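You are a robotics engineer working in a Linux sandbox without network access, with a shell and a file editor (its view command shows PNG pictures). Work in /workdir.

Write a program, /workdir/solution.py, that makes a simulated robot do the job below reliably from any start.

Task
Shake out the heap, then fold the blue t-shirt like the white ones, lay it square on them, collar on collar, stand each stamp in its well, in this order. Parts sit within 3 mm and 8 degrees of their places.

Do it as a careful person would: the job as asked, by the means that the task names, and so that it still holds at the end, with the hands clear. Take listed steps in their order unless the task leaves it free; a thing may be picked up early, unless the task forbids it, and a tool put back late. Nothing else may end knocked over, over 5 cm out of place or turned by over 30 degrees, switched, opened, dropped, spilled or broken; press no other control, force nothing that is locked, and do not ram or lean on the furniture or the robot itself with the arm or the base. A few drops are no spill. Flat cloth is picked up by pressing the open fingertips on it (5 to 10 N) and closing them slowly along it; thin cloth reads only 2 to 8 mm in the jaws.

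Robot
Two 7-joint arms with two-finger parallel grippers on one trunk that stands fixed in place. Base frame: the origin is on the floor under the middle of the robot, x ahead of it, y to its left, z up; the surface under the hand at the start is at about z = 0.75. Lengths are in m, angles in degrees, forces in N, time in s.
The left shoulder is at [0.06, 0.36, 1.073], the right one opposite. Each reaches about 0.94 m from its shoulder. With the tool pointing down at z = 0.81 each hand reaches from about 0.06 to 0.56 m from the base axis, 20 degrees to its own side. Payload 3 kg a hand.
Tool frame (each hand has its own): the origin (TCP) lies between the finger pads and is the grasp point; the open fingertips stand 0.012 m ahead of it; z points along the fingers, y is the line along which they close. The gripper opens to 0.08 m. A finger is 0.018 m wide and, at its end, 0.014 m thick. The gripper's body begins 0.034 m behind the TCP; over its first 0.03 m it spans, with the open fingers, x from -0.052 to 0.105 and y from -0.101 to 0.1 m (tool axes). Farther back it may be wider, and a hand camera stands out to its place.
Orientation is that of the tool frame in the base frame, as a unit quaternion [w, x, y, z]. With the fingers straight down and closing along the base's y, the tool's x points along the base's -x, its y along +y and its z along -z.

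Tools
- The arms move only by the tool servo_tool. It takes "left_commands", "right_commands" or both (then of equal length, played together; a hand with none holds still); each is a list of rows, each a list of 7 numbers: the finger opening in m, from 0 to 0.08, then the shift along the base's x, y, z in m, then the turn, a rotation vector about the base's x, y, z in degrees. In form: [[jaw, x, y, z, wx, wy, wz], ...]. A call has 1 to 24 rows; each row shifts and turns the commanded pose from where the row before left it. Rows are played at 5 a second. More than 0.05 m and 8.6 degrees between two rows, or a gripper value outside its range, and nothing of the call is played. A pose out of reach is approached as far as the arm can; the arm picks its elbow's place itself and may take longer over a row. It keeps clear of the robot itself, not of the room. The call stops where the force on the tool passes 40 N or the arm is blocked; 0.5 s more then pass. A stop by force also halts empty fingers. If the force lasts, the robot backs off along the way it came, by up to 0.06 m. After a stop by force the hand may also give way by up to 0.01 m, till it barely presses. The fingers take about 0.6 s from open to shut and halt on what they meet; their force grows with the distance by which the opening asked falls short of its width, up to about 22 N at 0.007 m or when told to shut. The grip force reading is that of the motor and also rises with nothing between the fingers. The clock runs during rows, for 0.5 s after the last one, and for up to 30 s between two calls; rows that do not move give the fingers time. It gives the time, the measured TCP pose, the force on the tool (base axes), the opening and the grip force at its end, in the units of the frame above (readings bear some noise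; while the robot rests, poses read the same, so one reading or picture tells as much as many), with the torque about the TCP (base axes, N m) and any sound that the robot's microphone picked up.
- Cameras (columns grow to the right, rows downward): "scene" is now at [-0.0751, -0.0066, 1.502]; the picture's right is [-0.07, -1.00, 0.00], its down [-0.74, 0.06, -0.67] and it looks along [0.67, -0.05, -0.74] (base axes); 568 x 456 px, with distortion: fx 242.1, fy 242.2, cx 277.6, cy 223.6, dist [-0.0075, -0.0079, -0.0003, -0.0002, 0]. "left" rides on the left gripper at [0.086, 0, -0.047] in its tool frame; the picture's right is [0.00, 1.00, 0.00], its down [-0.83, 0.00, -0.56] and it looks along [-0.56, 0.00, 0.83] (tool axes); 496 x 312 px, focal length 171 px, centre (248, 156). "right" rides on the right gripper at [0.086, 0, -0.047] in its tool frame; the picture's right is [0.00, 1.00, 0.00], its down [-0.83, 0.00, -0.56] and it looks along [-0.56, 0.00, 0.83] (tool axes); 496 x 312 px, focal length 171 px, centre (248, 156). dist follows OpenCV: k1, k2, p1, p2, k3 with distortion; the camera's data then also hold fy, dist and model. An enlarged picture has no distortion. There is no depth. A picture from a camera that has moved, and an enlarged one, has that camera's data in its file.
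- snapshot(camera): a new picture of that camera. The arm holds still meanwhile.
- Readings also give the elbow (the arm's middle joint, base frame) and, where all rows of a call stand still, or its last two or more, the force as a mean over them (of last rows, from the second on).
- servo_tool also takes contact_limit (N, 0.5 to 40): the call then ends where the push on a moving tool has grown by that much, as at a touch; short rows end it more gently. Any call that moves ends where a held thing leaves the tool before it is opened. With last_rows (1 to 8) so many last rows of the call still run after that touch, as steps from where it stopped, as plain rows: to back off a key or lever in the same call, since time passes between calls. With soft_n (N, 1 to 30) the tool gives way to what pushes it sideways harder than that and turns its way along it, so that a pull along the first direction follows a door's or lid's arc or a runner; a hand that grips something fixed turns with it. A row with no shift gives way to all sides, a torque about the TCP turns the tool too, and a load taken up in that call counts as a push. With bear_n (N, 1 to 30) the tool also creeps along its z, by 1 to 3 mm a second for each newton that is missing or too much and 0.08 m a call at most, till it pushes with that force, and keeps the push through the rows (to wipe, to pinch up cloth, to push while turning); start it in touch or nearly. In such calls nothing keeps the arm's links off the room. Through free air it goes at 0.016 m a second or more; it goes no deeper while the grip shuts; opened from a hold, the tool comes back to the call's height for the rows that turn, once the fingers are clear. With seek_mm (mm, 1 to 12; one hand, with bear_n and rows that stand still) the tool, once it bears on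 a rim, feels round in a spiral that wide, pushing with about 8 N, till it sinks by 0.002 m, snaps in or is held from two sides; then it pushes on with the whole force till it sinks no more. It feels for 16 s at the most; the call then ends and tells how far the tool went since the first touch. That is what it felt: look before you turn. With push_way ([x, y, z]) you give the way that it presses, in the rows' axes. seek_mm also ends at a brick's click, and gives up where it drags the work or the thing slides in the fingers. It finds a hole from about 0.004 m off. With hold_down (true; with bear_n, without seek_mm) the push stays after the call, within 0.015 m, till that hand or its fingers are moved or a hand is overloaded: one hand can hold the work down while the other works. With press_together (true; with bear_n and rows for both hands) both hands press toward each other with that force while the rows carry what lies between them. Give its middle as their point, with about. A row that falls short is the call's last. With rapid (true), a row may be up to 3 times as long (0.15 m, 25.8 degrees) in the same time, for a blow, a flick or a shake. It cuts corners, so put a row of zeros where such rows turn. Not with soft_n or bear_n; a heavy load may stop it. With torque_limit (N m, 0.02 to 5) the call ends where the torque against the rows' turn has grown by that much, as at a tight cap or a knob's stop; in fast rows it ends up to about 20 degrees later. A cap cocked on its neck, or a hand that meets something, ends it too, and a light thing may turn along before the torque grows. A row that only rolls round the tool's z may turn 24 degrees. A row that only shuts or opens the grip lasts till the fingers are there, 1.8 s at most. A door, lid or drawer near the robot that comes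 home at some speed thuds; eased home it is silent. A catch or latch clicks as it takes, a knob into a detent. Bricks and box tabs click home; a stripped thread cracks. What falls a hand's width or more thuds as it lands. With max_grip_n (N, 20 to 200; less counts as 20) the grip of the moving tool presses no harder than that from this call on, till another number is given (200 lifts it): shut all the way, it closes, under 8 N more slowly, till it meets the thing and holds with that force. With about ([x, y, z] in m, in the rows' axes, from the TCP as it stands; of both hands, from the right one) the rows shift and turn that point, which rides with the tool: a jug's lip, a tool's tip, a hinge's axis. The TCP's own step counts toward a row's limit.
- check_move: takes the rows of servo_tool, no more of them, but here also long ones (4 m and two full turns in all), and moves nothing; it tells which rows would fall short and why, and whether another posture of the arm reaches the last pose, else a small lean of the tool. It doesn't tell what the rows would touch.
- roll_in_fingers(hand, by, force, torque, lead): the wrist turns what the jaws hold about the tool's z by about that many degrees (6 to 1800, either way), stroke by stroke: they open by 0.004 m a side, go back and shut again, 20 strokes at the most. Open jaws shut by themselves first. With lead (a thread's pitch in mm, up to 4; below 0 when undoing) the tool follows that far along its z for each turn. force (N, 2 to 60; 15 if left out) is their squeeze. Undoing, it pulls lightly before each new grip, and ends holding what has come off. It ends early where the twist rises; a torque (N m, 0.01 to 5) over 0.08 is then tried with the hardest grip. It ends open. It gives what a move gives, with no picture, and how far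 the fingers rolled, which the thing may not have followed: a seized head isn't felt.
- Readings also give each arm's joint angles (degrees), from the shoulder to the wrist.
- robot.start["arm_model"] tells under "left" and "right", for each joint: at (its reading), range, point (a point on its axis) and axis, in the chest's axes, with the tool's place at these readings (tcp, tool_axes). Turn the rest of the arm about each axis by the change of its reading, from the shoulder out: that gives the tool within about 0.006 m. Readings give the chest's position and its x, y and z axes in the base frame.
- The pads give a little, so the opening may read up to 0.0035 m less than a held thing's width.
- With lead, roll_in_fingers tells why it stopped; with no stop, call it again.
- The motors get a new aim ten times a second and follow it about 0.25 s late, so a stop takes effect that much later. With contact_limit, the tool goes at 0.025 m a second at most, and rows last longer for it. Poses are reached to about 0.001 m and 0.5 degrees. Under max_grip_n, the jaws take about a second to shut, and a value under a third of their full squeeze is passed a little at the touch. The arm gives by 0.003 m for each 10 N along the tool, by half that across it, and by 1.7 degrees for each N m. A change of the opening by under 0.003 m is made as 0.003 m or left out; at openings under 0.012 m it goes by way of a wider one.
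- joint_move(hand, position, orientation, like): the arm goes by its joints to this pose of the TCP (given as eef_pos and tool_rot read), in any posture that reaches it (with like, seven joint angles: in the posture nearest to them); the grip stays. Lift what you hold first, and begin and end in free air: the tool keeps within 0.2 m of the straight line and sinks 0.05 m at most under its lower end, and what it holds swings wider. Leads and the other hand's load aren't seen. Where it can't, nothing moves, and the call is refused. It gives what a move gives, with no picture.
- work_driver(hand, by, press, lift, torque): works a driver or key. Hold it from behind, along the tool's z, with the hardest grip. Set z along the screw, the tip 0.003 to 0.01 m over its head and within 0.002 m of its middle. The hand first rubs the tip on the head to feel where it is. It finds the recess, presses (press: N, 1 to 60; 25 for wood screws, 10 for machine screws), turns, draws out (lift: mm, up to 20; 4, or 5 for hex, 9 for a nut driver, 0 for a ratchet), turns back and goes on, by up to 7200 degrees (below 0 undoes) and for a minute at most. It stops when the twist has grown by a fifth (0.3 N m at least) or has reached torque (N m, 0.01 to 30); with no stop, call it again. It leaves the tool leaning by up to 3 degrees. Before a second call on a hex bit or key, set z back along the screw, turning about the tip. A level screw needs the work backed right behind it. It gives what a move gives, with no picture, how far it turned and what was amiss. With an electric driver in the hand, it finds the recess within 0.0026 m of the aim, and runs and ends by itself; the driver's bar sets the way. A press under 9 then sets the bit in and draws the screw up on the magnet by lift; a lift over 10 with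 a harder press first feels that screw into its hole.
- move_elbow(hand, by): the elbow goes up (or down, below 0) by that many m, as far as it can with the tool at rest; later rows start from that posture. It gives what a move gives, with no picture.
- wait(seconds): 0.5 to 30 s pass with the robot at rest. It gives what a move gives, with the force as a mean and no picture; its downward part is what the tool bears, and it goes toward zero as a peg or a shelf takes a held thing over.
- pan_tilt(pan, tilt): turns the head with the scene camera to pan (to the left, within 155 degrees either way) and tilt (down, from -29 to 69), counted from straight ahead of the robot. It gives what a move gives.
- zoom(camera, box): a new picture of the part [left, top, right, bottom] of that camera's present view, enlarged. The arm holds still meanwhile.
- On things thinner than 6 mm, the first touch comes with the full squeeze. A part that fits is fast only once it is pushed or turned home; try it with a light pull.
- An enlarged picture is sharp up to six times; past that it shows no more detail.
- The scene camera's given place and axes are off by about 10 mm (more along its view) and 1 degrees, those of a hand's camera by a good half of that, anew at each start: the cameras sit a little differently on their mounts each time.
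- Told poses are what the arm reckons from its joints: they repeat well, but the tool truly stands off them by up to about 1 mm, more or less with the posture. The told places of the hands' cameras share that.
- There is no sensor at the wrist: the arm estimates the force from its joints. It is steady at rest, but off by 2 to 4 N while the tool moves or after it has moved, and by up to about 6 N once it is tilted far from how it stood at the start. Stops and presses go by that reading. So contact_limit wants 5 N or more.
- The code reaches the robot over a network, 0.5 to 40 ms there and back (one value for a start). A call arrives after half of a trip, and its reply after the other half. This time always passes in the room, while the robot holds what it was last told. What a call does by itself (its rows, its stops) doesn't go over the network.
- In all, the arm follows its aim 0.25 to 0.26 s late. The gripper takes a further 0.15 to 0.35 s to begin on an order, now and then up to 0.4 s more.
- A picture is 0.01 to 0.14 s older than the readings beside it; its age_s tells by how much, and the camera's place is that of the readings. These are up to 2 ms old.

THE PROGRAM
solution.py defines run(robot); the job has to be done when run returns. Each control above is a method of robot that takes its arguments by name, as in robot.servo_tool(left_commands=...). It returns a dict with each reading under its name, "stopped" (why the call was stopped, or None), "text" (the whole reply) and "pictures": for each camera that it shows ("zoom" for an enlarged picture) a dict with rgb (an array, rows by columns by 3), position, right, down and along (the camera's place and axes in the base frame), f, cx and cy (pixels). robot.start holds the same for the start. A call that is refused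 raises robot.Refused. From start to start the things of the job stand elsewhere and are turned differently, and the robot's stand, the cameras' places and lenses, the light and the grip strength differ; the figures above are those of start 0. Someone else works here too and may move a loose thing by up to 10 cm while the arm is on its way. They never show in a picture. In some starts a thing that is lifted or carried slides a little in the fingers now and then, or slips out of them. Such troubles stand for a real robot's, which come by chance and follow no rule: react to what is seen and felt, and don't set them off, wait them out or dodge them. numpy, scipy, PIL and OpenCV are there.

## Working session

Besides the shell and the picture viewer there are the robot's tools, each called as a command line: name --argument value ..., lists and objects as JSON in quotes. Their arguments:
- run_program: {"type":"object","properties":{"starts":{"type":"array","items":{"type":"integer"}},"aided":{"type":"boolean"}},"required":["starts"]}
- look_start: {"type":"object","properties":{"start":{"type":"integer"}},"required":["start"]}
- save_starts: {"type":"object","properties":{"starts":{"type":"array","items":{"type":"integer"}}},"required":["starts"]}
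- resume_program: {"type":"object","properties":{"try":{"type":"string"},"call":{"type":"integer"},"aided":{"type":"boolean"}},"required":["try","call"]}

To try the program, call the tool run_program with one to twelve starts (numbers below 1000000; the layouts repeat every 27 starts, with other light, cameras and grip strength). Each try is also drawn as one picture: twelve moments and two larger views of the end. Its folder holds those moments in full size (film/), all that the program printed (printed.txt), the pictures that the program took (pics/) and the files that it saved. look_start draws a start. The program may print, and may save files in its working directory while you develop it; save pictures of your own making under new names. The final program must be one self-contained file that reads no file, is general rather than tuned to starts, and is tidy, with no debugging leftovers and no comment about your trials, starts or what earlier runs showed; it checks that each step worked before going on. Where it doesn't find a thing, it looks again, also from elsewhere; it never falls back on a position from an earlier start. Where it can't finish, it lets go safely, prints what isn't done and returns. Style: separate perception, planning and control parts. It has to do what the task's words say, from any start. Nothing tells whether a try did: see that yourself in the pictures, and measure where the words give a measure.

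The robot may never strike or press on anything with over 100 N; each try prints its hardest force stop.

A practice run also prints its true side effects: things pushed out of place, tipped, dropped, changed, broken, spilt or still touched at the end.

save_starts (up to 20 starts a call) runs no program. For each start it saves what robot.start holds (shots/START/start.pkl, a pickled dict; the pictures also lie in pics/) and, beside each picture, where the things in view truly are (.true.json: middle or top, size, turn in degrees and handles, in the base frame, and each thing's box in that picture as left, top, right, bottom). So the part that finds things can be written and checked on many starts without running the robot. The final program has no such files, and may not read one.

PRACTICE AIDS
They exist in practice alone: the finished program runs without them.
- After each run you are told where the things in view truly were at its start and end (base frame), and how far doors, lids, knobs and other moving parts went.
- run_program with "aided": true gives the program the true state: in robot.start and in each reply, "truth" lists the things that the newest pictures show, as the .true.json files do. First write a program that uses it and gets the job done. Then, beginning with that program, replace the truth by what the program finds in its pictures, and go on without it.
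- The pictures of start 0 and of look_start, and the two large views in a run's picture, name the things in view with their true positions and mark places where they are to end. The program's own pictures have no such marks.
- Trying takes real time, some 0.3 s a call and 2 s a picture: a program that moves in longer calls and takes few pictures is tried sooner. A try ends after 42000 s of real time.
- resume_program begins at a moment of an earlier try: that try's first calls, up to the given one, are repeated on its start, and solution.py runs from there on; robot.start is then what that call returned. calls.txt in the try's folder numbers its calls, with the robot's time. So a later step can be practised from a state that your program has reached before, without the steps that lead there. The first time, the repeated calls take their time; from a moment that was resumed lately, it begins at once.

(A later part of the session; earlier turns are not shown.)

```bash
cd /workdir && cat src/e1_arms.py
```

```text
class Trouble(Exception):
    """A step did not go as planned."""


class Arms:
    """Moves the hands along legs. A leg is a dict with the hands' goal poses and, if wanted,
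    step (m a row), spin (degrees a row) and rows (the least number of rows)."""

    def __init__(self, robot):
        self.robot, self.state = robot, dict(robot.start)
        self.pose = {}
        for hand in HANDS:
            tool = self.tool(hand)
            self.pose[hand] = Pose(tool.p, wrist_middle(hand, tool.p), jaw=min(0.08, self.width(hand))).fitted(tool.p, tool.R)

    def tool(self, hand):
        w, x, y, z = self.state[hand + "_tool_rot"]
        return Body(self.state[hand + "_eef_pos"], Rotation.from_quat([x, y, z, w]).as_matrix())

    def width(self, hand):
        return self.state[hand + "_width"]

    def force(self, hand):
        return np.array(self.state[hand + "_wrist_force"])

    def call(self, name, **arguments):
        try:
            reply = getattr(self.robot, name)(**arguments)
        except self.robot.Refused as refusal:
            raise Trouble(f"the robot refused {name}: {refusal}") from refusal
        self.state.update({key: value for key, value in reply.items() if key != "pictures"})
        return reply

    def commands(self, path):
        rows, before = {hand + "_commands": [] for hand in path[0]}, dict(self.pose)
        for poses in path:
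            for hand, pose in poses.items():
                step = (pose.jaw, *(pose.p - before[hand].p), *turn_vector(pose.R @ before[hand].R.T))
                rows[hand + "_commands"].append([float(value) for value in step])
            before.update(poses)
        return rows

    def can(self, *legs):
        """Whether the robot expects to follow these legs in full."""
        path = sample_legs(self.pose, [{**leg, "step": 0.5, "spin": 60, "rows": 1} for leg in legs])
        try:
            text = self.call("check_move", **self.commands(path[:24]))["text"]
        except Trouble:
            return False
        if "would fall short" in text: LOG("   check:", text[:200])  #D
        return "would fall short" not in text

    def miss(self, poses):
        """How far the hands are from poses; a degree counts as 2.8 mm."""
        return max(max(np.linalg.norm(self.tool(hand).p - pose.p), 0.0028 * np.linalg.norm(turn_vector(self.tool(hand).R @ pose.R.T)))
                   for hand, pose in poses.items())

    def attempt(self, *legs, **options):
        """Plays the legs, going on where a row falls a little short; False if the robot was stopped or missed the end."""
        path = sample_legs(self.pose, legs)
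        while path:
            part, path = path[:24], path[24:]
            rows = self.commands(part)
            table = np.concatenate(list(rows.values()))
            if np.linalg.norm(table[:, 1:4], axis=1).max() > 0.0499 or np.linalg.norm(table[:, 4:], axis=1).max() > 8.55:
                rows["rapid"] = True
            stopped = self.call("servo_tool", **rows, **options)["stopped"]
            self.pose.update(part[-1])
            if stopped or self.miss(part[-1]) > 0.014:
                row = np.argmin([self.miss(poses) for poses in part])
                LOG("   !!", row, len(part), round(self.miss(part[row]), 3), str(stopped)[:80], TEXT(self.state)[:150], STATE(self))  #D
                self.pose.update({hand: pose.fitted(self.tool(hand).p, self.tool(hand).R) for hand, pose in part[row].items()})
                if stopped or row == len(part) - 1 or self.miss(part[row]) > 0.03:
                    return False
                path = part[row + 1:] + path
        return True

    def run(self, *legs, **options):
        if not self.attempt(*legs, **options):
            raise Trouble("a hand could not follow its path")

    def way_to(self, goals):
        """Legs through free air to the goals, if possible such that the robot expects to follow them."""
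        ways = travel_ways(self.pose, goals)
        return next((way for way in ways if len(ways) == 1 or self.can(*way)), ways[0])

    def travel(self, still=0, **goals):
        self.run(*self.way_to(goals), *[goals] * still)

    def settle(self, hand, goal):
        """Brings the measured pose to the goal more closely than one move does."""
        for _ in range(2):
            tool, aim = self.tool(hand), self.pose[hand]
            miss, twist = goal.p - tool.p, goal.R @ tool.R.T
            if np.linalg.norm(miss * [1, 1, 0.3]) > 0.0005 or np.linalg.norm(turn_vector(twist)) > 0.7:
                self.run({hand: aim.fitted(aim.p + miss, twist @ aim.R), "rows": 2, "step": 0.008})

    def lift_elbow(self, hand):
        sag = arm_joints(hand, self.pose[hand])[0][2] - self.state[hand + "_elbow"][2]
        if sag > 0.04:
            self.call("move_elbow", hand=hand, by=float(sag))
            LOG("   elbow", hand, round(sag, 3), STATE(self))  #D

    def swing(self, hand, pose):
        """Takes an empty hand by its joints to a pose and the arm to its plain posture; False if the robot finds no way."""
        with suppress(Trouble):
            stopped = self.call("joint_move", hand=hand, like=[float(angle) for angle in plain_posture(hand, pose)], position=pose.p.tolist(),
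                                orientation=np.roll(Rotation.from_matrix(pose.R).as_quat(), 1).tolist())["stopped"]
            LOG("   swing", hand, stopped, np.round(self.state[hand + "_joint angles"]), round(self.miss({hand: pose}), 4))  #D
            pose = pose.but(jaw=self.pose[hand].jaw)
            self.pose[hand] = pose.fitted(self.tool(hand).p, self.tool(hand).R) if stopped else pose
            return not stopped
        LOG("   no swing", hand)  #D
        return False

    def unwind(self, hand):
        """Turns an upper arm or a forearm back that has wound up toward its stops; the hand must be empty."""
        joints, pose = self.state[hand + "_joint angles"], self.pose[hand]
        if abs(joints[2]) > (35 if joints[1] < 5 else 50) or abs(joints[4]) > 90:
            LOG("   unwind", hand, np.round(joints), pose.p.round(2))  #D
            if pose.p[2] < SWING_HEIGHT:
                self.attempt({hand: pose.but(z=SWING_HEIGHT)})
            self.swing(hand, self.pose[hand])

    def untangle(self, hands):
        """Parks empty hands that are stuck at a joint's stop or in each other's way."""
        def freed(hand):
            goal = parking_pose(hand, self.pose[hand])
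            return self.swing(hand, goal) or self.attempt({hand: goal})

        return all([freed(hand) for hand in [hand for hand in hands if not freed(hand)]])

    def let_go(self):
        """Puts down whatever the hands hold, opens them and raises them."""
        for hand in HANDS:
            pose = self.pose[hand]
            if pose.jaw < 0.002 and pose.p[2] > TABLE + 0.07 and self.width(hand) > 0.001:
                self.attempt({hand: pose.but(z=TABLE + 0.12 if pose.p[2] > TABLE + 0.12 else None)})
                self.attempt({hand: self.pose[hand].but(z=TABLE + 0.04)}, contact_limit=6)
        raised = []
        for hand in HANDS:
            opened = self.pose[hand].but(jaw=max(self.pose[hand].jaw, 0.04))
            raised.append(self.attempt({hand: opened}, {hand: opened.but(z=max(opened.p[2], SWING_HEIGHT))}))
        if not all(raised):
            self.untangle(HANDS)

    @contextmanager
    def recovering(self):
        """Frees the hands after a step that went wrong, so that it can be tried again."""
        try:
            yield
        except Trouble as trouble:
            LOG("TROUBLE", trouble)  #D
            self.let_go()

    def park(self, *hands):
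        goals = {hand: parking_pose(hand, self.pose[hand]) for hand in hands}
        if goals := {hand: goal for hand, goal in goals.items() if np.linalg.norm(goal.p - self.pose[hand].p) > 0.01}:
            if not self.attempt(*self.way_to(goals)) and not self.untangle(goals):
                raise Trouble("a hand could not be parked")
            for hand in goals:
                self.unwind(hand)
                self.lift_elbow(hand)


class Eyes:
    """Takes enlarged pictures of places, with the cameras' measured mounts."""

    def __init__(self, arms):
        self.arms = arms
        self.mounts = {camera: np.zeros(6) for camera in (*HANDS, "scene")}
        self.whole = {camera: View(arms.call("snapshot", camera=camera)["pictures"][camera], camera)
                      for camera in self.mounts}
        self.in_tool = {hand: relative(arms.tool(hand), Body(*self.whole[hand].told)) for hand in HANDS}

    def see(self, camera, point, size):
        """A view of the given size in metres around a point, from where the camera is."""
        whole = self.whole[camera]
        if camera in HANDS:
            place = combined(self.arms.tool(camera), self.in_tool[camera])
            whole.told = (place.p, place.R)
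        whole.remount(self.mounts[camera])
        full = np.array(whole.rgb.shape[1::-1])
        half = full * np.clip(size * whole.scale(point) / full[1], 1 / 6, 1) / 2
        middle = np.clip(whole.pixels(point), half, full - half)
        box = [int(round(value)) for value in (*(middle - half), *(middle + half))]
        picture = self.arms.call("zoom", camera=camera, box=box)["pictures"]["zoom"]
        KEEP(self, camera, picture)  #D
        return View(picture, camera, self.mounts[camera])

    def look(self, hand, point, size, height, side=0.0, az=None, lean=12.0):
        """Brings a hand's camera over a point and takes a view of it."""
        arms, other = self.arms, other_hand(hand)
        if abs(arms.state[hand + "_joint angles"][4]) > 90:
            arms.unwind(hand)
        wish = Pose(point, arms.pose[hand].az if az is None else az, lean)
        other_arm = arm_balls(other, arms.pose[other])[0] + [0, 0, 0, 0.05]
        for pose in viewing_poses(hand, point, height, side, wish, 1 if az is None else 3, other_arm)[:30:3]:
            if arms.can(*travel_legs(arms.pose, {hand: pose})):
                arms.travel(still=1, **{hand: pose})
                return self.see(hand, point, size)
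        raise Trouble("no view from the hand's camera can be reached")
```

```bash
cd /workdir && cat src/e4_shirt.py
```

```text
class ClothHands:
    """Pinches, carries and releases cloth."""

    def __init__(self, table):
        self.table, self.arms, self.eyes = table, table.arms, table.eyes

    def holding(self):
        return [hand for hand in HANDS if self.arms.pose[hand].jaw == 0 and self.arms.width(hand) > 0.0012]

    def press(self, poses):
        """Sets the open fingertips on the cloth till they press on it."""
        arms = self.arms
        high, low = ({hand: pose.but(by=height * UP) for hand, pose in poses.items()} for height in (0.065, 0.018))
        arms.run(*arms.way_to(high), {**low, "rows": 3}, low)
        free = {hand: arms.force(hand)[2] for hand in poses}
        for _ in range(4):
            arms.attempt({**poses, "step": 0.006})
            push = {hand: arms.force(hand)[2] - free[hand] for hand in poses}
            LOG("    press", {h[0]: (arms.tool(h).p.round(4).tolist(), round(float(f), 1)) for h, f in push.items()})  #D
            poses = {hand: arms.pose[hand].but(by=0.0003 * (force - 8) * UP) for hand, force in push.items() if not 4 < force < 16}
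            if not poses:
                return

    def follow(self, plan, jaw=0.0):
        return self.arms.attempt(*[{**{hand: pose.but(jaw=jaw) for hand, pose in zip(plan, poses)}, "step": 0.04}
                                   for poses in zip(*plan.values())], max_grip_n=200)

    def pinch_again(self, plan, pressed):
        """Lets go of thin pinches and takes them anew, nearer to the cloth's edge."""
        outward = {hand: 0.008 * unit(at_height(poses[0].p - poses[2].p, 0)) for hand, poses in plan.items()}
        low = {hand: pressed[hand].but(by=outward[hand]) for hand in plan}
        self.follow({hand: [pressed[hand].but(by=0.012 * UP)] for hand in plan})
        self.arms.attempt({**{hand: pose.but(by=0.012 * UP) for hand, pose in low.items()}, "rows": 4}, {**low, "step": 0.005})
        self.follow({hand: [low[hand], poses[1]] for hand, poses in plan.items()})
        LOG("    again", {h[0]: self.arms.width(h) for h in plan})  #D

    def carry(self, plan, thickness=0.0):
        """Pinches the cloth at the first of each hand's poses and follows the others; False if a hand did not keep it."""
        self.press({hand: poses[0] for hand, poses in plan.items()})
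        pressed = dict(self.arms.pose)
        self.follow({hand: [pressed[hand], poses[1]] for hand, poses in plan.items()})
        LOG("    pinched", {h[0]: self.arms.width(h) for h in plan})  #D
        if thickness and (thin := {hand: poses for hand, poses in plan.items() if self.arms.width(hand) < thickness}):
            self.pinch_again(thin, pressed)
        if not set(plan) <= set(self.holding()):
            self.follow({hand: [poses[0].but(by=0.012 * UP)] for hand, poses in plan.items()})
            return False
        return self.follow({hand: poses[2:] for hand, poses in plan.items()}) and set(plan) <= set(self.holding())

    def release(self, *hands, jaw=0.035):
        opened = {hand: self.arms.pose[hand].but(jaw=jaw) for hand in hands}
        self.arms.attempt(opened, {hand: pose.but(z=max(pose.p[2], TRAVEL_HEIGHT)) for hand, pose in opened.items()})

    def within_reach(self, plan):
        """Whether the robot expects to get to a plan's pinches and to follow it."""
        way = self.arms.way_to({hand: poses[0].but(by=0.065 * UP) for hand, poses in plan.items()})
        return self.arms.can(*way, *[dict(zip(plan, poses)) for poses in zip(*plan.values())])

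    def fold(self, grips, jaw):
        """Does grips together; the fingers open that far before the last point of their paths."""
        plans = fold_plans(grips, self.arms.pose, self.table.obstacles())
        if not plans:
            raise Trouble("the shirt lies out of reach")
        plan = plans[0]
        if len(plan) == 1:
            self.arms.park(other_hand(*plan))
        elif not self.within_reach(plan):
            self.arms.park(*HANDS)
            plan = next(filter(self.within_reach, plans), plan)
        if self.carry({hand: poses[:-1] for hand, poses in plan.items()}, 0.0025):
            self.follow({hand: poses[-2:] for hand, poses in plan.items()}, jaw)
        self.release(*plan, jaw=jaw)

    def top_view(self, middle, size, z=CLOTH):
        """A view of the whole shirt from the right hand's camera, and the shirt's outline."""
        self.arms.park("left")
        for _ in range(4):
            view = self.eyes.look("right", at_height(middle, z), size, 0.92 * size, az=0, lean=24)
            self.arms.unwind("right")
            outline = shirt_outline([view], middle, z, mask=blue_mask if z == CLOTH else shirt_mask)
            if outline is None:
                outline = self.table.search("blue shirt", lambda seen: shirt_outline([seen], [0.6, -0.2], z, 0.6), "right")
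            elif view.clear(view.pixels(outline + 0.03 * (outline - outline.mean(axis=0)))).all():
                return view, outline
            middle = (outline.min(axis=0) + outline.max(axis=0)) / 2
            size = min(0.62, max(size + 0.05, np.ptp(outline[:, 0]) + 0.16))
        raise Trouble("the blue shirt could not be seen whole")


class Unfolding(ClothHands):
    """Shakes the heap out and lays the shirt open, face down, with its collar toward the robot."""

    def __init__(self, table):
        super().__init__(table)
        between = (table.board[1] + pile_outline(table.pile)[:, 1].max()) / 2
        self.middle = np.array([max(table.edge + 0.2, 0.56), max(between, table.board[1] - 0.25), CLOTH])

    def take_tip(self, hand, tips):
        """Pinches the first of the tips that the hand reaches; whether it then holds cloth."""
        table, other = self.table, other_hand(hand)
        other_arm = arm_balls(other, self.arms.pose[other])[0] + [0, 0, 0, 0.04]
        for point, inward in tips:
            if depth_inside(pile_outline(table.pile)[:4], [point])[0] > 0.004:
                point, obstacles = at_height(point, PILE_TOP + 0.003), other_arm
            else:
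                point, obstacles = at_height(point, floor_at(point, table.board)), np.vstack([table.obstacles(), other_arm])
            cost, plan = plan_grips([tip_grip(hand, point, inward)], [hand], self.arms.pose, obstacles)
            LOG("  tip", hand, point.round(3), round(inward), NEAR(point))  #D
            if cost < COST_LIMIT and point[0] > table.edge + 0.02:
                return self.carry(plan)
        return False

    def pick_up(self, toward):
        """The right hand takes the shirt by its left cuff, or else by a corner on the side that toward points to.

        Returns whether the shirt lay on the pile."""
        view, outline = self.top_view(self.middle, 0.44)
        middle, size = outline.mean(axis=0), np.ptp(outline, axis=0).max() + 0.08
        if on_pile := depth_inside(pile_outline(self.table.pile)[:4], [middle])[0] > 0.02:
            outline, toward = self.top_view(middle, 0.38, ON_PILE)[1], self.table.pile.R @ [0.1, -0.1, 0]
        elif size < 0.38:
            views = [self.eyes.look("right", middle, size, 0.36, side, az=0) for side in (-20, 20)]
            outline = shirt_outline([view, *views], middle, mask=heap_mask)
        if outline is None:
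            raise Trouble("the blue shirt was moved")
        if self.take_tip("right", find_tips(outline, outline.mean(axis=0) - toward)) and on_pile:
            self.arms.run({"right": self.arms.pose["right"].but(p=at_height(self.table.pile.p, TABLE + 0.36)), "step": 0.06})
        return on_pile

    def hang(self, hand, spot):
        """Lets the shirt hang from one hand over a spot and shakes it."""
        heights = (0.55, 0.62, 0.55, 0.62, 0.55)
        legs = [{hand: holding_pose(hand, at_height(spot, TABLE + height)), "step": 0.1} for height in heights]
        self.arms.run({hand: holding_pose(hand, at_height(self.middle, TABLE + 0.35)), "step": 0.08}, *legs)

    def trail(self, hand, start, way, end_height):
        """Hangs the shirt up and lets it trail on the table along a way."""
        self.hang(hand, start)
        spots = ((start, 0.51), (start + 0.3 * way, 0.43), (start + way, end_height))
        self.arms.run(*[{hand: holding_pose(hand, at_height(spot, TABLE + height)), "step": 0.06} for spot, height in spots])

    def take_lowest(self, hand):
        """The free hand takes the corner that hangs lowest from the other one."""
        holder = other_hand(hand)
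        start, way = self.middle + [0.05, 0.015 - 0.075 * SIDE[holder], 0], np.array([-0.17, 0.31 * SIDE[holder], 0])
        self.arms.park(hand)
        self.trail(holder, start, way, 0.26)
        outline = shirt_outline([self.eyes.look(hand, start + 0.15 * way, 0.34, 0.32, az=0, lean=24)], start, reach=0.25)
        if outline is None:
            self.free_hands()
            return False
        return self.take_tip(hand, [corner_at(outline, np.argmin(outline @ way))])

    def stretch(self):
        """Holds the shirt taut between the hands and shakes it.

        Returns their distance, the shape in which the shirt hangs and whether its front faces the robot."""
        arms, middle = self.arms, np.array([self.middle[0] - 0.09, self.middle[1], TABLE + 0.5])
        width = np.clip(np.linalg.norm(arms.pose["left"].p - arms.pose["right"].p) + 0.03, 0.3, 0.4)
        arms.run(holding_leg(middle, width, 0.08))
        apart = {hand: arms.pose[hand].but(by=[0, SIDE[hand] * (0.56 - width) / 2, 0]) for hand in HANDS}
        arms.attempt({**apart, "step": 0.01}, contact_limit=5.5)
        width = arms.tool("left").p[1] - arms.tool("right").p[1] - 0.015
        arms.run(*[holding_leg(middle + [shift, 0, shift], width, 0.14) for shift in (0, 0.05, -0.03, 0.05, -0.03, 0)])
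        spots = hanging_spots(arms.tool("left").p, arms.tool("right").p)
        arms.call("wait", seconds=0.5)
        view = self.eyes.see("scene", middle - 0.17 * UP, 0.62)
        LOG("  stretch", round(width, 3), [NEAR(arms.tool(h).p) for h in HANDS])  #D
        if len(self.holding()) < 2:
            raise Trouble("the shirt slipped out of the fingers")
        return width, hanging_shape(view, spots), shows_print(view, spots)

    def lay(self, width, way, height):
        """Draws the stretched shirt over the table, away from the robot (way 1) or toward it (-1)."""
        spots = ((-0.25, 0.41, 0.08), (-0.2, 0.28, 0.06), (0.04, 0.09, 0.06), (0.14, height, 0.04))
        self.arms.run(*[holding_leg(at_height(self.middle + [way * x, 0, 0], TABLE + z), width, step) for x, z, step in spots])

    def take_free_sleeve(self, hem_hand, width, crosswise):
        """Lays out the shirt held by a cuff and the hem, and takes the other cuff; returns the hand that takes it.

        If the shirt is held crosswise, by the wrong cuff for that hand, both hands let go and that hand takes it."""
        hand = other_hand(hem_hand) if crosswise else hem_hand
        self.lay(width, 1, 0.075)
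        self.release(*{hand, hem_hand})
        if crosswise:
            self.arms.park(hem_hand)
        near = self.middle + [-0.05, 0.07 * SIDE[hem_hand], 0]
        outline = shirt_outline([self.eyes.look(hand, near, 0.36, 0.33, az=0, lean=24)], near, reach=0.25)
        if outline is not None:
            way = np.where(outline[:, 0] < self.middle[0], outline @ [-1, SIDE[hem_hand], 0], -np.inf)
            self.take_tip(hand, [corner_at(outline, np.argmax(way))])
        return hand

    def hold_by_cuffs(self, toward):
        """Changes grip till the shirt hangs from both cuffs; returns the distance of the hands."""
        newest, by_fold = "right", False
        for _ in range(16):
            holding = self.holding()
            LOG(" holding", holding, STATE(self.arms))  #D
            with suppress(Trouble):
                if not holding:
                    by_fold = self.pick_up(toward)
                elif len(holding) == 1:
                    newest = other_hand(holding[0])
                    if self.take_lowest(newest) and by_fold:
                        self.release(holding[0])
                        by_fold = False
                else:
                    width, shape, front = self.stretch()
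                    if width > 0.37 and hangs_square(shape):
                        return width
                    match = {hand: diagonal_match(shape, hand) + 0.1 * (hand == newest) for hand in HANDS}
                    LOG("    match", np.round(list(match.values()), 2))  #D
                    if width > 0.42 and max(match.values()) > 0.62:
                        newest = self.take_free_sleeve(max(HANDS, key=match.get), width, front)
                    else:
                        self.release(other_hand(newest))
        raise Trouble("the shirt could not be taken by its cuffs")

    def hang_by_hem(self):
        """Takes the hem of the laid shirt by its corners and shakes the shirt out; returns the distance of the hands."""
        for _ in range(3):
            corners = find_hem(self.top_view(self.middle + [0.02, 0, 0], 0.54)[1])
            if corners is None:
                raise Trouble("the hem does not lie flat")
            plan = plan_grips([corner_grip(corners[hand]) for hand in HANDS], HANDS, self.arms.pose, self.table.obstacles())[1]
            LOG("  hem", [(NEAR(q[0].p), round(float(q[0].p[0]), 2)) for q in plan.values()])  #D
            if self.carry(plan):
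                break
            self.release(*HANDS)
        else:
            raise Trouble("the hem could not be picked up")
        hem, width = (corners["left"] + corners["right"]) / 2, np.linalg.norm(corners["left"] - corners["right"]) - 0.015
        spots = ((0.13, 0.2, 0.06), (0.23, 0.36, 0.06), *[(0.23, z, 0.1) for z in (0.58, 0.48, 0.58, 0.48, 0.58, 0.48)])
        self.arms.run(*[holding_leg(hem + [-x, 0, z], width, step) for x, z, step in spots])
        if len(self.holding()) < 2:
            raise Trouble("the hem slipped out of the fingers")
        return width

    def spread(self, width):
        """Lays the shirt that hangs by its hem down from the collar on; returns the frame at the middle of the hem."""
        place = folding_place(self.table.edge, self.table.board, self.table.pile)
        LOG("place", place.p.round(3), "edge", self.table.edge)  #D
        spots = ((0.44, 0.46, 0.05), (0.43, 0.41, 0.03), (0.35, 0.34, 0.05), (0.14, 0.13, 0.05), (0.017, 0.025, 0.04))
        self.arms.run(*[holding_leg(place.world([x, 0, z]), width, step) for x, z, step in spots])
        self.release(*HANDS)
        return place

    def lay_open(self):
        """Returns the frame at the middle of the hem, and the outline of the open shirt."""
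        toward = np.zeros(3)
        for _ in range(4):
            try:
                self.lay(self.hold_by_cuffs(toward), -1, 0.065)
                self.release(*HANDS)
                frame = self.spread(self.hang_by_hem())
                view, outline = self.top_view(frame.world([0.19, 0, 0]), 0.56)
                LOG("  open", TRUTH.get("blue t-shirt", {}).get("lies_open"))  #D
                if shows_print(view, level_grid(frame.world([0.27, 0, 0]), 0.09, STEP)):
                    toward = np.array([-0.1, 0.2, 0])
                elif outline_area(outline) > 0.095:
                    return frame, outline
            except Trouble as trouble:
                LOG("TROUBLE", trouble)  #D
                self.free_hands()
                toward = np.array([-0.1, -0.2, 0])
        raise Trouble("the blue shirt could not be laid open")

    def free_hands(self):
        """Lays down what the hands still hold in the middle of the free table."""
        if len(self.holding()) == 2:
            self.arms.attempt(holding_leg(at_height(self.middle, TABLE + 0.45), 0.28, 0.06))
            self.release("left")
        for hand in self.holding():
            with suppress(Trouble):
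                self.arms.park(other_hand(hand))
                self.trail(hand, self.middle + [0.14, 0, 0], np.array([-0.25, 0, 0]), 0.035)
        self.arms.let_go()


class Folding(ClothHands):
    """Folds the open shirt to a packet that lies face down."""

    def fold_sides(self, frame, outline):
        """Returns the long strip's frame and outline."""
        table, edges = self.table, {1: OPEN_EDGE, -1: OPEN_EDGE}
        for side in (1, -1):
            frame = fit_panel(outline, frame, 0.21, edges)
            for _ in range(3):
                grips = side_grips(outline, frame, side, table.edge, table.board, table.obstacles())
                LOG("  side", side, frame.p.round(3), round(heading(frame.R[:, 0])), (side_edge(outline, frame, side, np.arange(0.02, 0.41, 0.06)) * 1000).round(), len(grips))  #D
                if not grips:
                    break
                self.fold(grips, 0.018)
                outline = self.top_view(frame.world([0.19, 0, 0]), 0.56)[1]
                frame = fit_panel(outline, frame, 0.21, {-side: edges[-side]})
            edges[side] = FOLDED_EDGE
        frame = fit_panel(outline, frame, 0.34, edges)
        length, width, _ = np.ptp(frame.local(outline), axis=0)
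        if length < 0.33 or width > 0.25:
            raise Trouble("the sides of the shirt did not stay folded")
        return frame, outline

    def fold_hem(self, frame, outline):
        """Returns the packet's outline, the frame at the middle of its fold, and its length."""
        for _ in range(3):
            self.fold(hem_grips(outline, frame), 0.035)
            outline, hem = self.top_view(frame.world([0.3, 0, 0]), 0.4)[1], frame
            frame = fit_panel(outline, frame, 0.13, {1: FOLDED_EDGE, -1: FOLDED_EDGE})
            length = SHIRT_LENGTH + 0.01 - hem.local(frame.p)[0]
            LOG("  packet", frame.p.round(3), round(heading(frame.R[:, 0])), round(length, 3), frame.local(outline).min(0).round(3)[1], frame.local(outline).max(0).round(3)[:2])  #D
            if abs(length - PILE_LENGTH) < 0.04:
                return outline, frame, length
            if length < 0.4:
                break
        raise Trouble("the hem could not be folded up")


class Stacking(ClothHands):
    """Lays the packet on the pile, which is pushed into the reach of both hands for that and back afterwards."""

    def __init__(self, table):
        super().__init__(table)
        self.home = None

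    def push_pile(self, side, lean, cost):
        """Pushes the pile to where its cost is least; False if there is nothing to gain."""
        arms, table = self.arms, self.table
        poses, pushed = plan_push(table.pile, side, lean, cost)
        if cost(pushed) > cost(table.pile) - 0.6:
            return False
        arms.park("left")
        arms.travel(right=poses[0].but(z=SWING_HEIGHT))
        arms.unwind("right")
        arms.attempt(*[{"right": pose, "step": 0.035} for pose in (poses[0], *poses, poses[-1])])
        LOG("    pushed", STATE(arms).split("|")[1])  #D
        pushed = combined(arms.tool("right"), relative(tool_body(poses[-1]), pushed))
        table.pile = Body(at_height(pushed.p, PILE_TOP), turn(heading(pushed.R[:, 0]) * UP))
        back = arms.pose["right"].but(by=at_height(-0.03 * direction(arms.pose["right"].az), 0))
        arms.run(*[{"right": pose, "step": 0.035} for pose in (back, back, back.but(z=TRAVEL_HEIGHT + 0.03))])
        return True

    def fetch_pile(self, outline):
        """Pushes the pile next to the packet that has this outline."""
        table = self.table
        table.find_pile()
        self.home = self.home or table.pile
        for _ in range(3):
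            LOG("  pile", table.pile.p.round(3), round(heading(table.pile.R[:, 0])), stacking_cost(table.pile, outline, table.edge).round(1))  #D
            if not self.push_pile(1, 14, lambda pile: stacking_cost(pile, outline, table.edge)):
                break
            table.find_pile()
        if stacking_cost(table.pile, outline, table.edge) > 3:
            raise Trouble("the pile could not be brought into the reach of both hands")

    def return_pile(self, load=None):
        """Pushes the pile back to where it lay; load is the frame of the packet on it, in the pile's own."""
        def cost(pile):
            return np.hypot(np.linalg.norm(pile.p - self.home.p) / 0.02, turn_vector(pile.R @ self.home.R.T)[2] / 10)

        table = self.table
        for lean in (27, 20, 14):
            if self.home is None or cost(table.pile) < 1.2 or not self.push_pile(-1, lean, cost):
                return
            if load is None:
                with suppress(Trouble):
                    table.find_pile()
            else:
                table.pile = combined(self.inspect(load)[2], relative(load, Body(np.zeros(3), np.eye(3))))
            LOG("  returned", table.pile.p.round(3), round(heading(table.pile.R[:, 0])), round(cost(table.pile), 1))  #D

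    def inspect(self, load):
        """A view of the packet that lies about at load on the pile, its outline, and the frame at the middle of its fold."""
        pile = self.table.pile
        view, outline = self.top_view(pile.p, 0.38, ON_PILE)
        return view, outline, fit_panel(outline, combined(pile, load), 0.17, {1: FOLDED_EDGE, -1: FOLDED_EDGE})

    def lay_on_pile(self, outline, packet, length):
        hanging, laying = stacking_plan(outline, packet, length, self.table.pile)
        for _ in range(3):
            if self.carry(hanging, 0.004):
                break
            if self.arms.pose["right"].p[2] > TRAVEL_HEIGHT:
                raise Trouble("the folded shirt did not get over the pile")
            self.release(*HANDS, jaw=0.04)
        else:
            raise Trouble("the folded shirt could not be picked up")
        self.arms.call("wait", seconds=1.0)
        self.eyes.see("scene", self.table.pile.world([0.1, 0, 0.12]), 0.42)  #D
        if not self.follow(laying):
            raise Trouble("the folded shirt could not be laid down")
        self.release(*HANDS, jaw=0.04)

    def stack(self, outline, packet, length):
        """Returns the untidiness of the stacked shirt."""
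        self.fetch_pile(outline)
        self.lay_on_pile(outline, packet, length)
        pile = self.table.pile
        view, outline, packet = self.inspect(Body([-PILE_LENGTH / 2, 0, 0], np.eye(3)))
        flaw = untidiness(view, outline, pile)
        self.return_pile(relative(pile, packet) if depth_inside(outline, [pile.p])[0] > 0.04 else None)
        return flaw
```

run_program --starts '[41,60,53,28,34,35,37,38,40,42,44,48]' --aided true

```text
start 41: the program ran to its end; ended at 474 s after 409 calls; force stops 0; side effects: none; picture: runs/027_start41/film.png
truly, at the start (base frame, m): blue t-shirt middle [0.695, -0.238, 0.782], its own corners (two of the hem, then the upper outer ends) [[0.78, -0.223, 0.752], [0.704, -0.243, 0.751], [0.647, -0.14, 0.751], [0.752, -0.312, 0.751]], the middle of its top edge [0.606, -0.211, 0.752], 20% lying open; stamp holder middle [0.746, 0.126, 0.768], turned -90.0 degrees; round stamp middle [0.542, 0.042, 0.784], turned -37.0 degrees; square stamp middle [0.657, 0.196, 0.784], turned -7.0 degrees; triangular stamp middle [0.655, -0.026, 0.767], turned 10.0 degrees; hexagonal stamp middle [0.565, 0.21, 0.784], turned 27.0 degrees; oval stamp middle [0.479, 0.12, 0.761], turned 121.0 degrees; stamp board middle [0.676, 0.126, 0.754], turned -90.0 degrees; folded white t-shirt middle [0.714, -0.522, 0.781], turned -61.0 degrees
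truly, at the end (base frame, m): blue t-shirt middle [0.721, -0.508, 0.806], its own corners (two of the hem, then the upper outer ends) [[0.776, -0.406, 0.801], [0.836, -0.501, 0.799], [0.747, -0.486, 0.802], [0.785, -0.513, 0.811]], the middle of its top edge [0.817, -0.456, 0.793], 27% lying open; stamp holder middle [0.746, 0.126, 0.768], turned -90.0 degrees; round stamp middle [0.771, 0.182, 0.792], turned -30.0 degrees; square stamp middle [0.771, 0.126, 0.792], turned 0.0 degrees; triangular stamp middle [0.764, 0.074, 0.792], turned 30.0 degrees; hexagonal stamp middle [0.72, 0.155, 0.792], turned 30.0 degrees; oval stamp middle [0.72, 0.097, 0.792], turned 90.0 degrees; folded white t-shirt middle [0.723, -0.504, 0.781], turned -57.0 degrees; folded white t-shirt middle [0.725, -0.514, 0.76], turned -60.0 degrees

start 60: the program ran to its end; ended at 54 s after 70 calls; force stops 0; side effects: none; picture: runs/027_start60/film.png
truly, at the start (base frame, m): blue t-shirt middle [0.647, -0.17, 0.782], its own corners (two of the hem, then the upper outer ends) [[0.562, -0.185, 0.752], [0.638, -0.165, 0.751], [0.695, -0.268, 0.751], [0.59, -0.096, 0.751]], the middle of its top edge [0.736, -0.197, 0.752], 20% lying open; stamp holder middle [0.696, 0.176, 0.768], turned -90.0 degrees; round stamp middle [0.472, 0.062, 0.779], turned 102.0 degrees; square stamp middle [0.473, 0.165, 0.784], turned -159.0 degrees; triangular stamp middle [0.54, 0.109, 0.784], turned -86.0 degrees; hexagonal stamp middle [0.601, 0.109, 0.784], turned -39.0 degrees; oval stamp middle [0.588, 0.321, 0.762], turned 145.0 degrees; stamp board middle [0.626, 0.176, 0.754], turned -90.0 degrees; folded white t-shirt middle [0.604, -0.518, 0.781], turned -67.0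 degrees; folded white t-shirt middle [0.607, -0.526, 0.76], turned -69.0 degrees
truly, at the end (base frame, m): blue t-shirt middle [0.647, -0.17, 0.782], its own corners (two of the hem, then the upper outer ends) [[0.562, -0.185, 0.752], [0.638, -0.165, 0.751], [0.695, -0.268, 0.751], [0.59, -0.096, 0.751]], the middle of its top edge [0.736, -0.197, 0.752], 20% lying open; stamp holder middle [0.696, 0.176, 0.768], turned -90.0 degrees; round stamp middle [0.472, 0.062, 0.779], turned 102.0 degrees; square stamp middle [0.473, 0.165, 0.784], turned -159.0 degrees; triangular stamp middle [0.54, 0.109, 0.784], turned -86.0 degrees; hexagonal stamp middle [0.601, 0.109, 0.784], turned -39.0 degrees; oval stamp middle [0.588, 0.321, 0.762], turned 145.0 degrees; stamp board middle [0.626, 0.176, 0.754], turned -90.0 degrees; folded white t-shirt middle [0.604, -0.518, 0.781], turned -67.0 degrees; folded white t-shirt middle [0.607, -0.526, 0.76], turned -69.0 degrees
Not done: the whole job (the left camera could not be calibrated).

start 53: the program ran to its end; ended at 491 s after 424 calls; force stops 0; side effects: none; picture: runs/027_start53/film.png
truly, at the start (base frame, m): blue t-shirt middle [0.597, -0.17, 0.782], its own corners (two of the hem, then the upper outer ends) [[0.512, -0.185, 0.752], [0.588, -0.165, 0.751], [0.645, -0.268, 0.751], [0.54, -0.096, 0.751]], the middle of its top edge [0.686, -0.197, 0.752], 20% lying open; stamp holder middle [0.646, 0.176, 0.768], turned -90.0 degrees; round stamp middle [0.557, 0.148, 0.784], turned 20.0 degrees; square stamp middle [0.534, 0.208, 0.784], turned -70.0 degrees; triangular stamp middle [0.465, 0.174, 0.784], turned -115.0 degrees; hexagonal stamp middle [0.513, 0.028,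 0.764], turned -33.0 degrees; oval stamp middle [0.453, 0.285, 0.781], turned 87.0 degrees; stamp board middle [0.576, 0.176, 0.754], turned -90.0 degrees; folded white t-shirt middle [0.586, -0.454, 0.781], turned -115.0 degrees; folded white t-shirt middle [0.58, -0.456, 0.76], turned -117.0 degrees
truly, at the end (base frame, m): blue t-shirt middle [0.58, -0.448, 0.807], its own corners (two of the hem, then the upper outer ends) [[0.71, -0.422, 0.793], [0.642, -0.518, 0.804], [0.565, -0.501, 0.809], [0.585, -0.443, 0.797]], the middle of its top edge [0.685, -0.5, 0.793], 27% lying open; stamp holder middle [0.646, 0.176, 0.768], turned -90.0 degrees; round stamp middle [0.671, 0.232, 0.792], turned 15.0 degrees; square stamp middle [0.671, 0.176, 0.792], turned -90.0 degrees; triangular stamp middle [0.671, 0.119, 0.792], turned -90.0 degrees; hexagonal stamp middle [0.62, 0.205, 0.792], turned 30.0 degrees; oval stamp middle [0.62, 0.147, 0.792], turned 90.0 degrees; folded white t-shirt middle [0.592, -0.45, 0.781], turned -114.0 degrees; folded white t-shirt middle [0.588, -0.45, 0.76], turned -116.0 degrees

start 28: the program ran to its end; ended at 802 s after 620 calls; force stops 0; side effects: none; picture: runs/027_start28/film.png
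truly, at the start (base frame, m): blue t-shirt middle [0.545, -0.288, 0.782], its own corners (two of the hem, then the upper outer ends) [[0.63, -0.273, 0.752], [0.554, -0.293, 0.751], [0.497, -0.19, 0.751], [0.602, -0.362, 0.751]], the middle of its top edge [0.456, -0.261, 0.752], 20% lying open; stamp holder middle [0.596, 0.076, 0.768], turned -90.0 degrees; round stamp middle [0.489, -0.039, 0.779], turned 54.0 degrees; square stamp middle [0.361, 0.184, 0.775], turned -132.0 degrees; triangular stamp middle [0.39, -0.008, 0.784], turned 178.0 degrees; hexagonal stamp middle [0.478, 0.103, 0.784], turned -27.0 degrees; oval stamp middle [0.47, 0.184, 0.781], turned -87.0 degrees; stamp board middle [0.526, 0.076, 0.754], turned -90.0 degrees; folded white t-shirt middle [0.541, -0.643, 0.781], turned -63.0 degrees; folded white t-shirt middle [0.543, -0.654, 0.76], turned -66.0 degrees
truly, at the end (base frame, m): blue t-shirt middle [0.529, -0.645, 0.806], its own corners (two of the hem, then the upper outer ends) [[0.611, -0.534, 0.802], [0.62, -0.651, 0.805], [0.567, -0.696, 0.814], [0.573, -0.691, 0.804]], the middle of its top edge [0.633, -0.608, 0.793], 26% lying open; stamp holder middle [0.596, 0.077, 0.768], turned -90.0 degrees; round stamp middle [0.621, 0.132, 0.792], turned 45.0 degrees; square stamp middle [0.621, 0.077, 0.792], turned -90.0 degrees; triangular stamp middle [0.615, 0.017, 0.792], turned 150.0 degrees; hexagonal stamp middle [0.57, 0.106, 0.792], turned -30.0 degrees; oval stamp middle [0.57, 0.048, 0.792], turned -90.0 degrees; folded white t-shirt middle [0.541, -0.641, 0.781], turned -71.0 degrees; folded white t-shirt middle [0.543, -0.642, 0.76], turned -73.0 degrees

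start 34: the program ran to its end; ended at 889 s after 657 calls; force stops 0; side effects: none; picture: runs/027_start34/film.png
truly, at the start (base frame, m): blue t-shirt middle [0.595, -0.238, 0.782], its own corners (two of the hem, then the upper outer ends) [[0.68, -0.224, 0.752], [0.604, -0.243, 0.751], [0.547, -0.14, 0.751], [0.652, -0.312, 0.751]], the middle of its top edge [0.505, -0.211, 0.752], 20% lying open; stamp holder middle [0.646, 0.126, 0.768], turned -90.0 degrees; round stamp middle [0.427, 0.048, 0.784], turned -133.0 degrees; square stamp middle [0.53, 0.213, 0.784], turned 34.0 degrees; triangular stamp middle [0.521, 0.143, 0.784], turned 62.0 degrees; hexagonal stamp middle [0.508, -0.021, 0.764], turned -36.0 degrees; oval stamp middle [0.48, 0.283, 0.762], turned 173.0 degrees; stamp board middle [0.576, 0.126, 0.754], turned -90.0 degrees
truly, at the end (base frame, m): blue t-shirt middle [0.588, -0.58, 0.808], its own corners (two of the hem, then the upper outer ends) [[0.639, -0.467, 0.798], [0.679, -0.568, 0.811], [0.659, -0.622, 0.808], [0.637, -0.603, 0.807]], the middle of its top edge [0.675, -0.526, 0.793], 26% lying open; stamp holder middle [0.646, 0.126, 0.768], turned -90.0 degrees; round stamp middle [0.671, 0.182, 0.792], turned -150.0 degrees; square stamp middle [0.671, 0.126, 0.792], turned 0.0 degrees; triangular stamp middle [0.664, 0.074, 0.792], turned 30.0 degrees; hexagonal stamp middle [0.621, 0.155, 0.792], turned 30.0 degrees; oval stamp middle [0.62, 0.097, 0.792], turned 90.0 degrees; folded white t-shirt middle [0.594, -0.57, 0.781], turned -54.0 degrees; folded white t-shirt middle [0.595, -0.575, 0.76], turned -56.0 degrees

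start 35: the program ran to its end; ended at 598 s after 552 calls; force stops 0; side effects: none; picture: runs/027_start35/film.png
truly, at the start (base frame, m): blue t-shirt middle [0.645, -0.238, 0.782], its own corners (two of the hem, then the upper outer ends) [[0.73, -0.223, 0.752], [0.654, -0.243, 0.751], [0.597, -0.14, 0.751], [0.702, -0.312, 0.751]], the middle of its top edge [0.556, -0.211, 0.752], 20% lying open; stamp holder middle [0.696, 0.126, 0.768], turned -90.0 degrees; round stamp middle [0.508, 0.064, 0.784], turned -90.0 degrees; square stamp middle [0.605, 0.18, 0.784], turned -102.0 degrees; triangular stamp middle [0.588, 0.085, 0.784], turned -37.0 degrees; hexagonal stamp middle [0.597, 0.245, 0.779], turned 18.0 degrees; oval stamp middle [0.475, 0.204, 0.784], turned -149.0 degrees; stamp board middle [0.626, 0.126, 0.754], turned -90.0 degrees
truly, at the end (base frame, m): blue t-shirt middle [0.641, -0.476, 0.805], its own corners (two of the hem, then the upper outer ends) [[0.765, -0.41, 0.796], [0.722, -0.552, 0.796], [0.661, -0.453, 0.808], [0.667, -0.512, 0.8]], the middle of its top edge [0.757, -0.497, 0.793], 28% lying open; stamp holder middle [0.696, 0.127, 0.768], turned -90.0 degrees; round stamp middle [0.72, 0.183, 0.792], turned -92.0 degrees; square stamp middle [0.721, 0.126, 0.792], turned -90.0 degrees; triangular stamp middle [0.721, 0.071, 0.792], turned -90.0 degrees; hexagonal stamp middle [0.67, 0.155, 0.792], turned 30.0 degrees; oval stamp middle [0.67, 0.098, 0.792], turned -91.0 degrees; folded white t-shirt middle [0.646, -0.48, 0.781], turned -100.0 degrees; folded white t-shirt middle [0.644, -0.491, 0.76], turned -102.0 degrees

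start 37: the program ran to its end; ended at 487 s after 421 calls; force stops 0; side effects: none; picture: runs/027_start37/film.png
truly, at the start (base frame, m): blue t-shirt middle [0.645, -0.138, 0.782], its own corners (two of the hem, then the upper outer ends) [[0.73, -0.123, 0.752], [0.654, -0.143, 0.751], [0.597, -0.04, 0.751], [0.702, -0.212, 0.751]], the middle of its top edge [0.556, -0.111, 0.752], 20% lying open; stamp holder middle [0.696, 0.226, 0.768], turned -90.0 degrees; round stamp middle [0.481, 0.073, 0.765], turned 177.0 degrees; square stamp middle [0.45, 0.24, 0.779], turned 170.0 degrees; triangular stamp middle [0.515, 0.224, 0.784], turned -115.0 degrees; hexagonal stamp middle [0.607, 0.157, 0.784], turned 75.0 degrees; oval stamp middle [0.595, 0.287, 0.784], turned -170.0 degrees; stamp board middle [0.626, 0.226, 0.754], turned -90.0 degrees
truly, at the end (base frame, m): blue t-shirt middle [0.622, -0.422, 0.807], its own corners (two of the hem, then the upper outer ends) [[0.716, -0.347, 0.797], [0.706, -0.46, 0.802], [0.646, -0.489, 0.805], [0.65, -0.409, 0.798]], the middle of its top edge [0.735, -0.401, 0.792], 27% lying open; stamp holder middle [0.696, 0.226, 0.768], turned -90.0 degrees; round stamp middle [0.721, 0.282, 0.792], turned 180.0 degrees; square stamp middle [0.721, 0.227, 0.792], turned 180.0 degrees; triangular stamp middle [0.722, 0.17, 0.792], turned -90.0 degrees; hexagonal stamp middle [0.67, 0.255, 0.792], turned 89.0 degrees; oval stamp middle [0.67, 0.197, 0.792], turned -90.0 degrees; folded white t-shirt middle [0.624, -0.424, 0.781], turned -84.0 degrees; folded white t-shirt middle [0.627, -0.427, 0.76], turned -87.0 degrees

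start 38: the program ran to its end; ended at 506 s after 472 calls; force stops 0; side effects: none; picture: runs/027_start38/film.png
truly, at the start (base frame, m): blue t-shirt middle [0.647, -0.22, 0.782], its own corners (two of the hem, then the upper outer ends) [[0.562, -0.235, 0.752], [0.638, -0.215, 0.751], [0.695, -0.318, 0.751], [0.59, -0.146, 0.751]], the middle of its top edge [0.736, -0.247, 0.752], 20% lying open; stamp holder middle [0.696, 0.126, 0.768], turned -90.0 degrees; round stamp middle [0.523, 0.05, 0.784], turned -172.0 degrees; square stamp middle [0.475, 0.2, 0.784], turned 33.0 degrees; triangular stamp middle [0.531, 0.113, 0.784], turned 49.0 degrees; hexagonal stamp middle [0.592, 0.103, 0.784], turned 102.0 degrees; oval stamp middle [0.535, 0.284, 0.762], turned -177.0 degrees; stamp board middle [0.626, 0.126, 0.754], turned -90.0 degrees
truly, at the end (base frame, m): blue t-shirt middle [0.597, -0.546, 0.811], its own corners (two of the hem, then the upper outer ends) [[0.713, -0.52, 0.793], [0.656, -0.603, 0.801], [0.585, -0.595, 0.823], [0.606, -0.596, 0.819]], the middle of its top edge [0.699, -0.576, 0.793], 25% lying open; stamp holder middle [0.696, 0.126, 0.768], turned -90.0 degrees; round stamp middle [0.721, 0.182, 0.792], turned -180.0 degrees; square stamp middle [0.721, 0.126, 0.792], turned 0.0 degrees; triangular stamp middle [0.715, 0.074, 0.792], turned 30.0 degrees; hexagonal stamp middle [0.67, 0.155, 0.792], turned 90.0 degrees; oval stamp middle [0.67, 0.097, 0.792], turned 89.0 degrees; folded white t-shirt middle [0.607, -0.546, 0.781], turned -107.0 degrees; folded white t-shirt middle [0.603, -0.551, 0.76], turned -110.0 degrees

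start 40: the program ran to its end; ended at 498 s after 463 calls; force stops 0; side effects: none; picture: runs/027_start40/film.png
truly, at the start (base frame, m): blue t-shirt middle [0.597, -0.17, 0.782], its own corners (two of the hem, then the upper outer ends) [[0.512, -0.185, 0.752], [0.588, -0.165, 0.751], [0.645, -0.268, 0.751], [0.54, -0.096, 0.751]], the middle of its top edge [0.686, -0.197, 0.752], 20% lying open; stamp holder middle [0.646, 0.176, 0.768], turned -90.0 degrees; round stamp middle [0.495, 0.256, 0.784], turned -160.0 degrees; square stamp middle [0.551, 0.222, 0.784], turned -104.0 degrees; triangular stamp middle [0.465, 0.174, 0.784], turned -115.0 degrees; hexagonal stamp middle [0.537, 0.124, 0.784], turned 21.0 degrees; oval stamp middle [0.412, 0.284, 0.775], turned -100.0 degrees; stamp board middle [0.576, 0.176, 0.754], turned -90.0 degrees
truly, at the end (base frame, m): blue t-shirt middle [0.572, -0.549, 0.808], its own corners (two of the hem, then the upper outer ends) [[0.643, -0.46, 0.797], [0.677, -0.537, 0.797], [0.61, -0.603, 0.808], [0.592, -0.496, 0.808]], the middle of its top edge [0.672, -0.505, 0.793], 26% lying open; stamp holder middle [0.646, 0.176, 0.768], turned -90.0 degrees; round stamp middle [0.671, 0.232, 0.792], turned -164.0 degrees; square stamp middle [0.671, 0.176, 0.792], turned -90.0 degrees; triangular stamp middle [0.672, 0.12, 0.792], turned -90.0 degrees; hexagonal stamp middle [0.62, 0.205, 0.792], turned 30.0 degrees; oval stamp middle [0.62, 0.147, 0.792], turned -91.0 degrees; folded white t-shirt middle [0.579, -0.542, 0.781], turned -59.0 degrees; folded white t-shirt middle [0.581, -0.552, 0.76], turned -61.0 degrees

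start 42: the program ran to its end; ended at 444 s after 403 calls; force stops 0; side effects: none; picture: runs/027_start42/film.png
truly, at the start (base frame, m): blue t-shirt middle [0.547, -0.12, 0.782], its own corners (two of the hem, then the upper outer ends) [[0.462, -0.135, 0.752], [0.538, -0.115, 0.751], [0.595, -0.218, 0.751], [0.49, -0.046, 0.751]], the middle of its top edge [0.636, -0.147, 0.752], 20% lying open; stamp holder middle [0.596, 0.226, 0.768], turned -90.0 degrees; round stamp middle [0.408, 0.164, 0.784], turned -90.0 degrees; square stamp middle [0.492, 0.298, 0.784], turned 147.0 degrees; triangular stamp middle [0.415, 0.224, 0.784], turned -115.0 degrees; hexagonal stamp middle [0.46, 0.137, 0.784], turned -173.0 degrees; oval stamp middle [0.481, 0.203, 0.784], turned -92.0 degrees; stamp board middle [0.526, 0.226, 0.754], turned -90.0 degrees
truly, at the end (base frame, m): blue t-shirt middle [0.556, -0.395, 0.807], its own corners (two of the hem, then the upper outer ends) [[0.675, -0.403, 0.794], [0.622, -0.467, 0.797], [0.536, -0.45, 0.81], [0.567, -0.383, 0.804]], the middle of its top edge [0.664, -0.432, 0.793], 26% lying open; stamp holder middle [0.596, 0.226, 0.768], turned -90.0 degrees; round stamp middle [0.621, 0.282, 0.792], turned -90.0 degrees; square stamp middle [0.621, 0.226, 0.792], turned -180.0 degrees; triangular stamp middle [0.622, 0.17, 0.792], turned -90.0 degrees; hexagonal stamp middle [0.57, 0.255, 0.792], turned -150.0 degrees; oval stamp middle [0.57, 0.197, 0.792], turned -90.0 degrees; folded white t-shirt middle [0.57, -0.4, 0.781], turned -115.0 degrees; folded white t-shirt middle [0.565, -0.4, 0.76], turned -117.0 degrees

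start 44: the program ran to its end; ended at 55 s after 70 calls; force stops 0; side effects: none; picture: runs/027_start44/film.png
truly, at the start (base frame, m): blue t-shirt middle [0.545, -0.238, 0.782], its own corners (two of the hem, then the upper outer ends) [[0.63, -0.224, 0.752], [0.554, -0.243, 0.751], [0.497, -0.14, 0.751], [0.602, -0.312, 0.751]], the middle of its top edge [0.455, -0.211, 0.752], 20% lying open; stamp holder middle [0.596, 0.126, 0.768], turned -90.0 degrees; round stamp middle [0.474, 0.217, 0.784], turned 178.0 degrees; square stamp middle [0.527, -0.025, 0.763], turned -163.0 degrees; triangular stamp middle [0.375, 0.131, 0.784], turned -135.0 degrees; hexagonal stamp middle [0.398, 0.283, 0.764], turned -154.0 degrees; oval stamp middle [0.412, -0.008, 0.762], turned 134.0 degrees; stamp board middle [0.526, 0.126, 0.754], turned -90.0 degrees; folded white t-shirt middle [0.531, -0.509, 0.781], turned -69.0 degrees; folded white t-shirt middle [0.533, -0.516, 0.76], turned -71.0 degrees
truly, at the end (base frame, m): blue t-shirt middle [0.545, -0.238, 0.782], its own corners (two of the hem, then the upper outer ends) [[0.63, -0.224, 0.752], [0.554, -0.243, 0.751], [0.497, -0.14, 0.751], [0.602, -0.312, 0.751]], the middle of its top edge [0.455, -0.211, 0.752], 20% lying open; stamp holder middle [0.596, 0.126, 0.768], turned -90.0 degrees; round stamp middle [0.474, 0.217, 0.784], turned 178.0 degrees; square stamp middle [0.527, -0.025, 0.763], turned -163.0 degrees; triangular stamp middle [0.375, 0.131, 0.784], turned -135.0 degrees; hexagonal stamp middle [0.398, 0.283, 0.764], turned -154.0 degrees; oval stamp middle [0.412, -0.008, 0.762], turned 134.0 degrees; stamp board middle [0.526, 0.126, 0.754], turned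 -90.0 degrees; folded white t-shirt middle [0.531, -0.509, 0.781], turned -69.0 degrees; folded white t-shirt middle [0.533, -0.516, 0.76], turned -71.0 degrees
Not done: the whole job (the left camera could not be calibrated).

start 48: the program ran to its end; ended at 1134 s after 850 calls; force stops 7, the hardest at 80 N; side effects: none; picture: runs/027_start48/film.png
truly, at the start (base frame, m): blue t-shirt middle [0.495, -0.238, 0.782], its own corners (two of the hem, then the upper outer ends) [[0.58, -0.223, 0.752], [0.504, -0.243, 0.751], [0.447, -0.14, 0.751], [0.552, -0.312, 0.751]], the middle of its top edge [0.406, -0.211, 0.752], 20% lying open; stamp holder middle [0.546, 0.126, 0.768], turned -90.0 degrees; round stamp middle [0.336, 0.01, 0.779], turned 37.0 degrees; square stamp middle [0.432, 0.192, 0.784], turned 88.0 degrees; triangular stamp middle [0.347, 0.086, 0.784], turned 8.0 degrees; hexagonal stamp middle [0.413, 0.014, 0.78], turned 141.0 degrees; oval stamp middle [0.411, 0.118, 0.784], turned 151.0 degrees; stamp board middle [0.476, 0.126, 0.754], turned -90.0 degrees; folded white t-shirt middle [0.472, -0.611, 0.781], turned -71.0 degrees; folded white t-shirt middle [0.475, -0.616, 0.76], turned -74.0 degrees
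truly, at the end (base frame, m): blue t-shirt middle [0.48, -0.58, 0.803], its own corners (two of the hem, then the upper outer ends) [[0.581, -0.543, 0.794], [0.584, -0.669, 0.803], [0.474, -0.635, 0.8], [0.508, -0.578, 0.797]], the middle of its top edge [0.589, -0.597, 0.794], 27% lying open; stamp holder middle [0.549, 0.117, 0.768], turned -90.0 degrees; round stamp middle [0.574, 0.174, 0.792], turned 32.0 degrees; square stamp middle [0.574, 0.117, 0.792], turned 91.0 degrees; triangular stamp middle [0.488, 0.251, 0.767], turned 25.0 degrees; hexagonal stamp middle [0.523, 0.147, 0.792], turned 150.0 degrees; oval stamp middle [0.523, 0.089, 0.792], turned 90.0 degrees; folded white t-shirt middle [0.474, -0.603, 0.781], turned -69.0 degrees; folded white t-shirt middle [0.475, -0.604, 0.76], turned -72.0 degrees
Not done: folding and stacking the shirt (the blue shirt does not lie neatly on the pile).
Not done: standing the stamps in their wells (still outside: orange).
```

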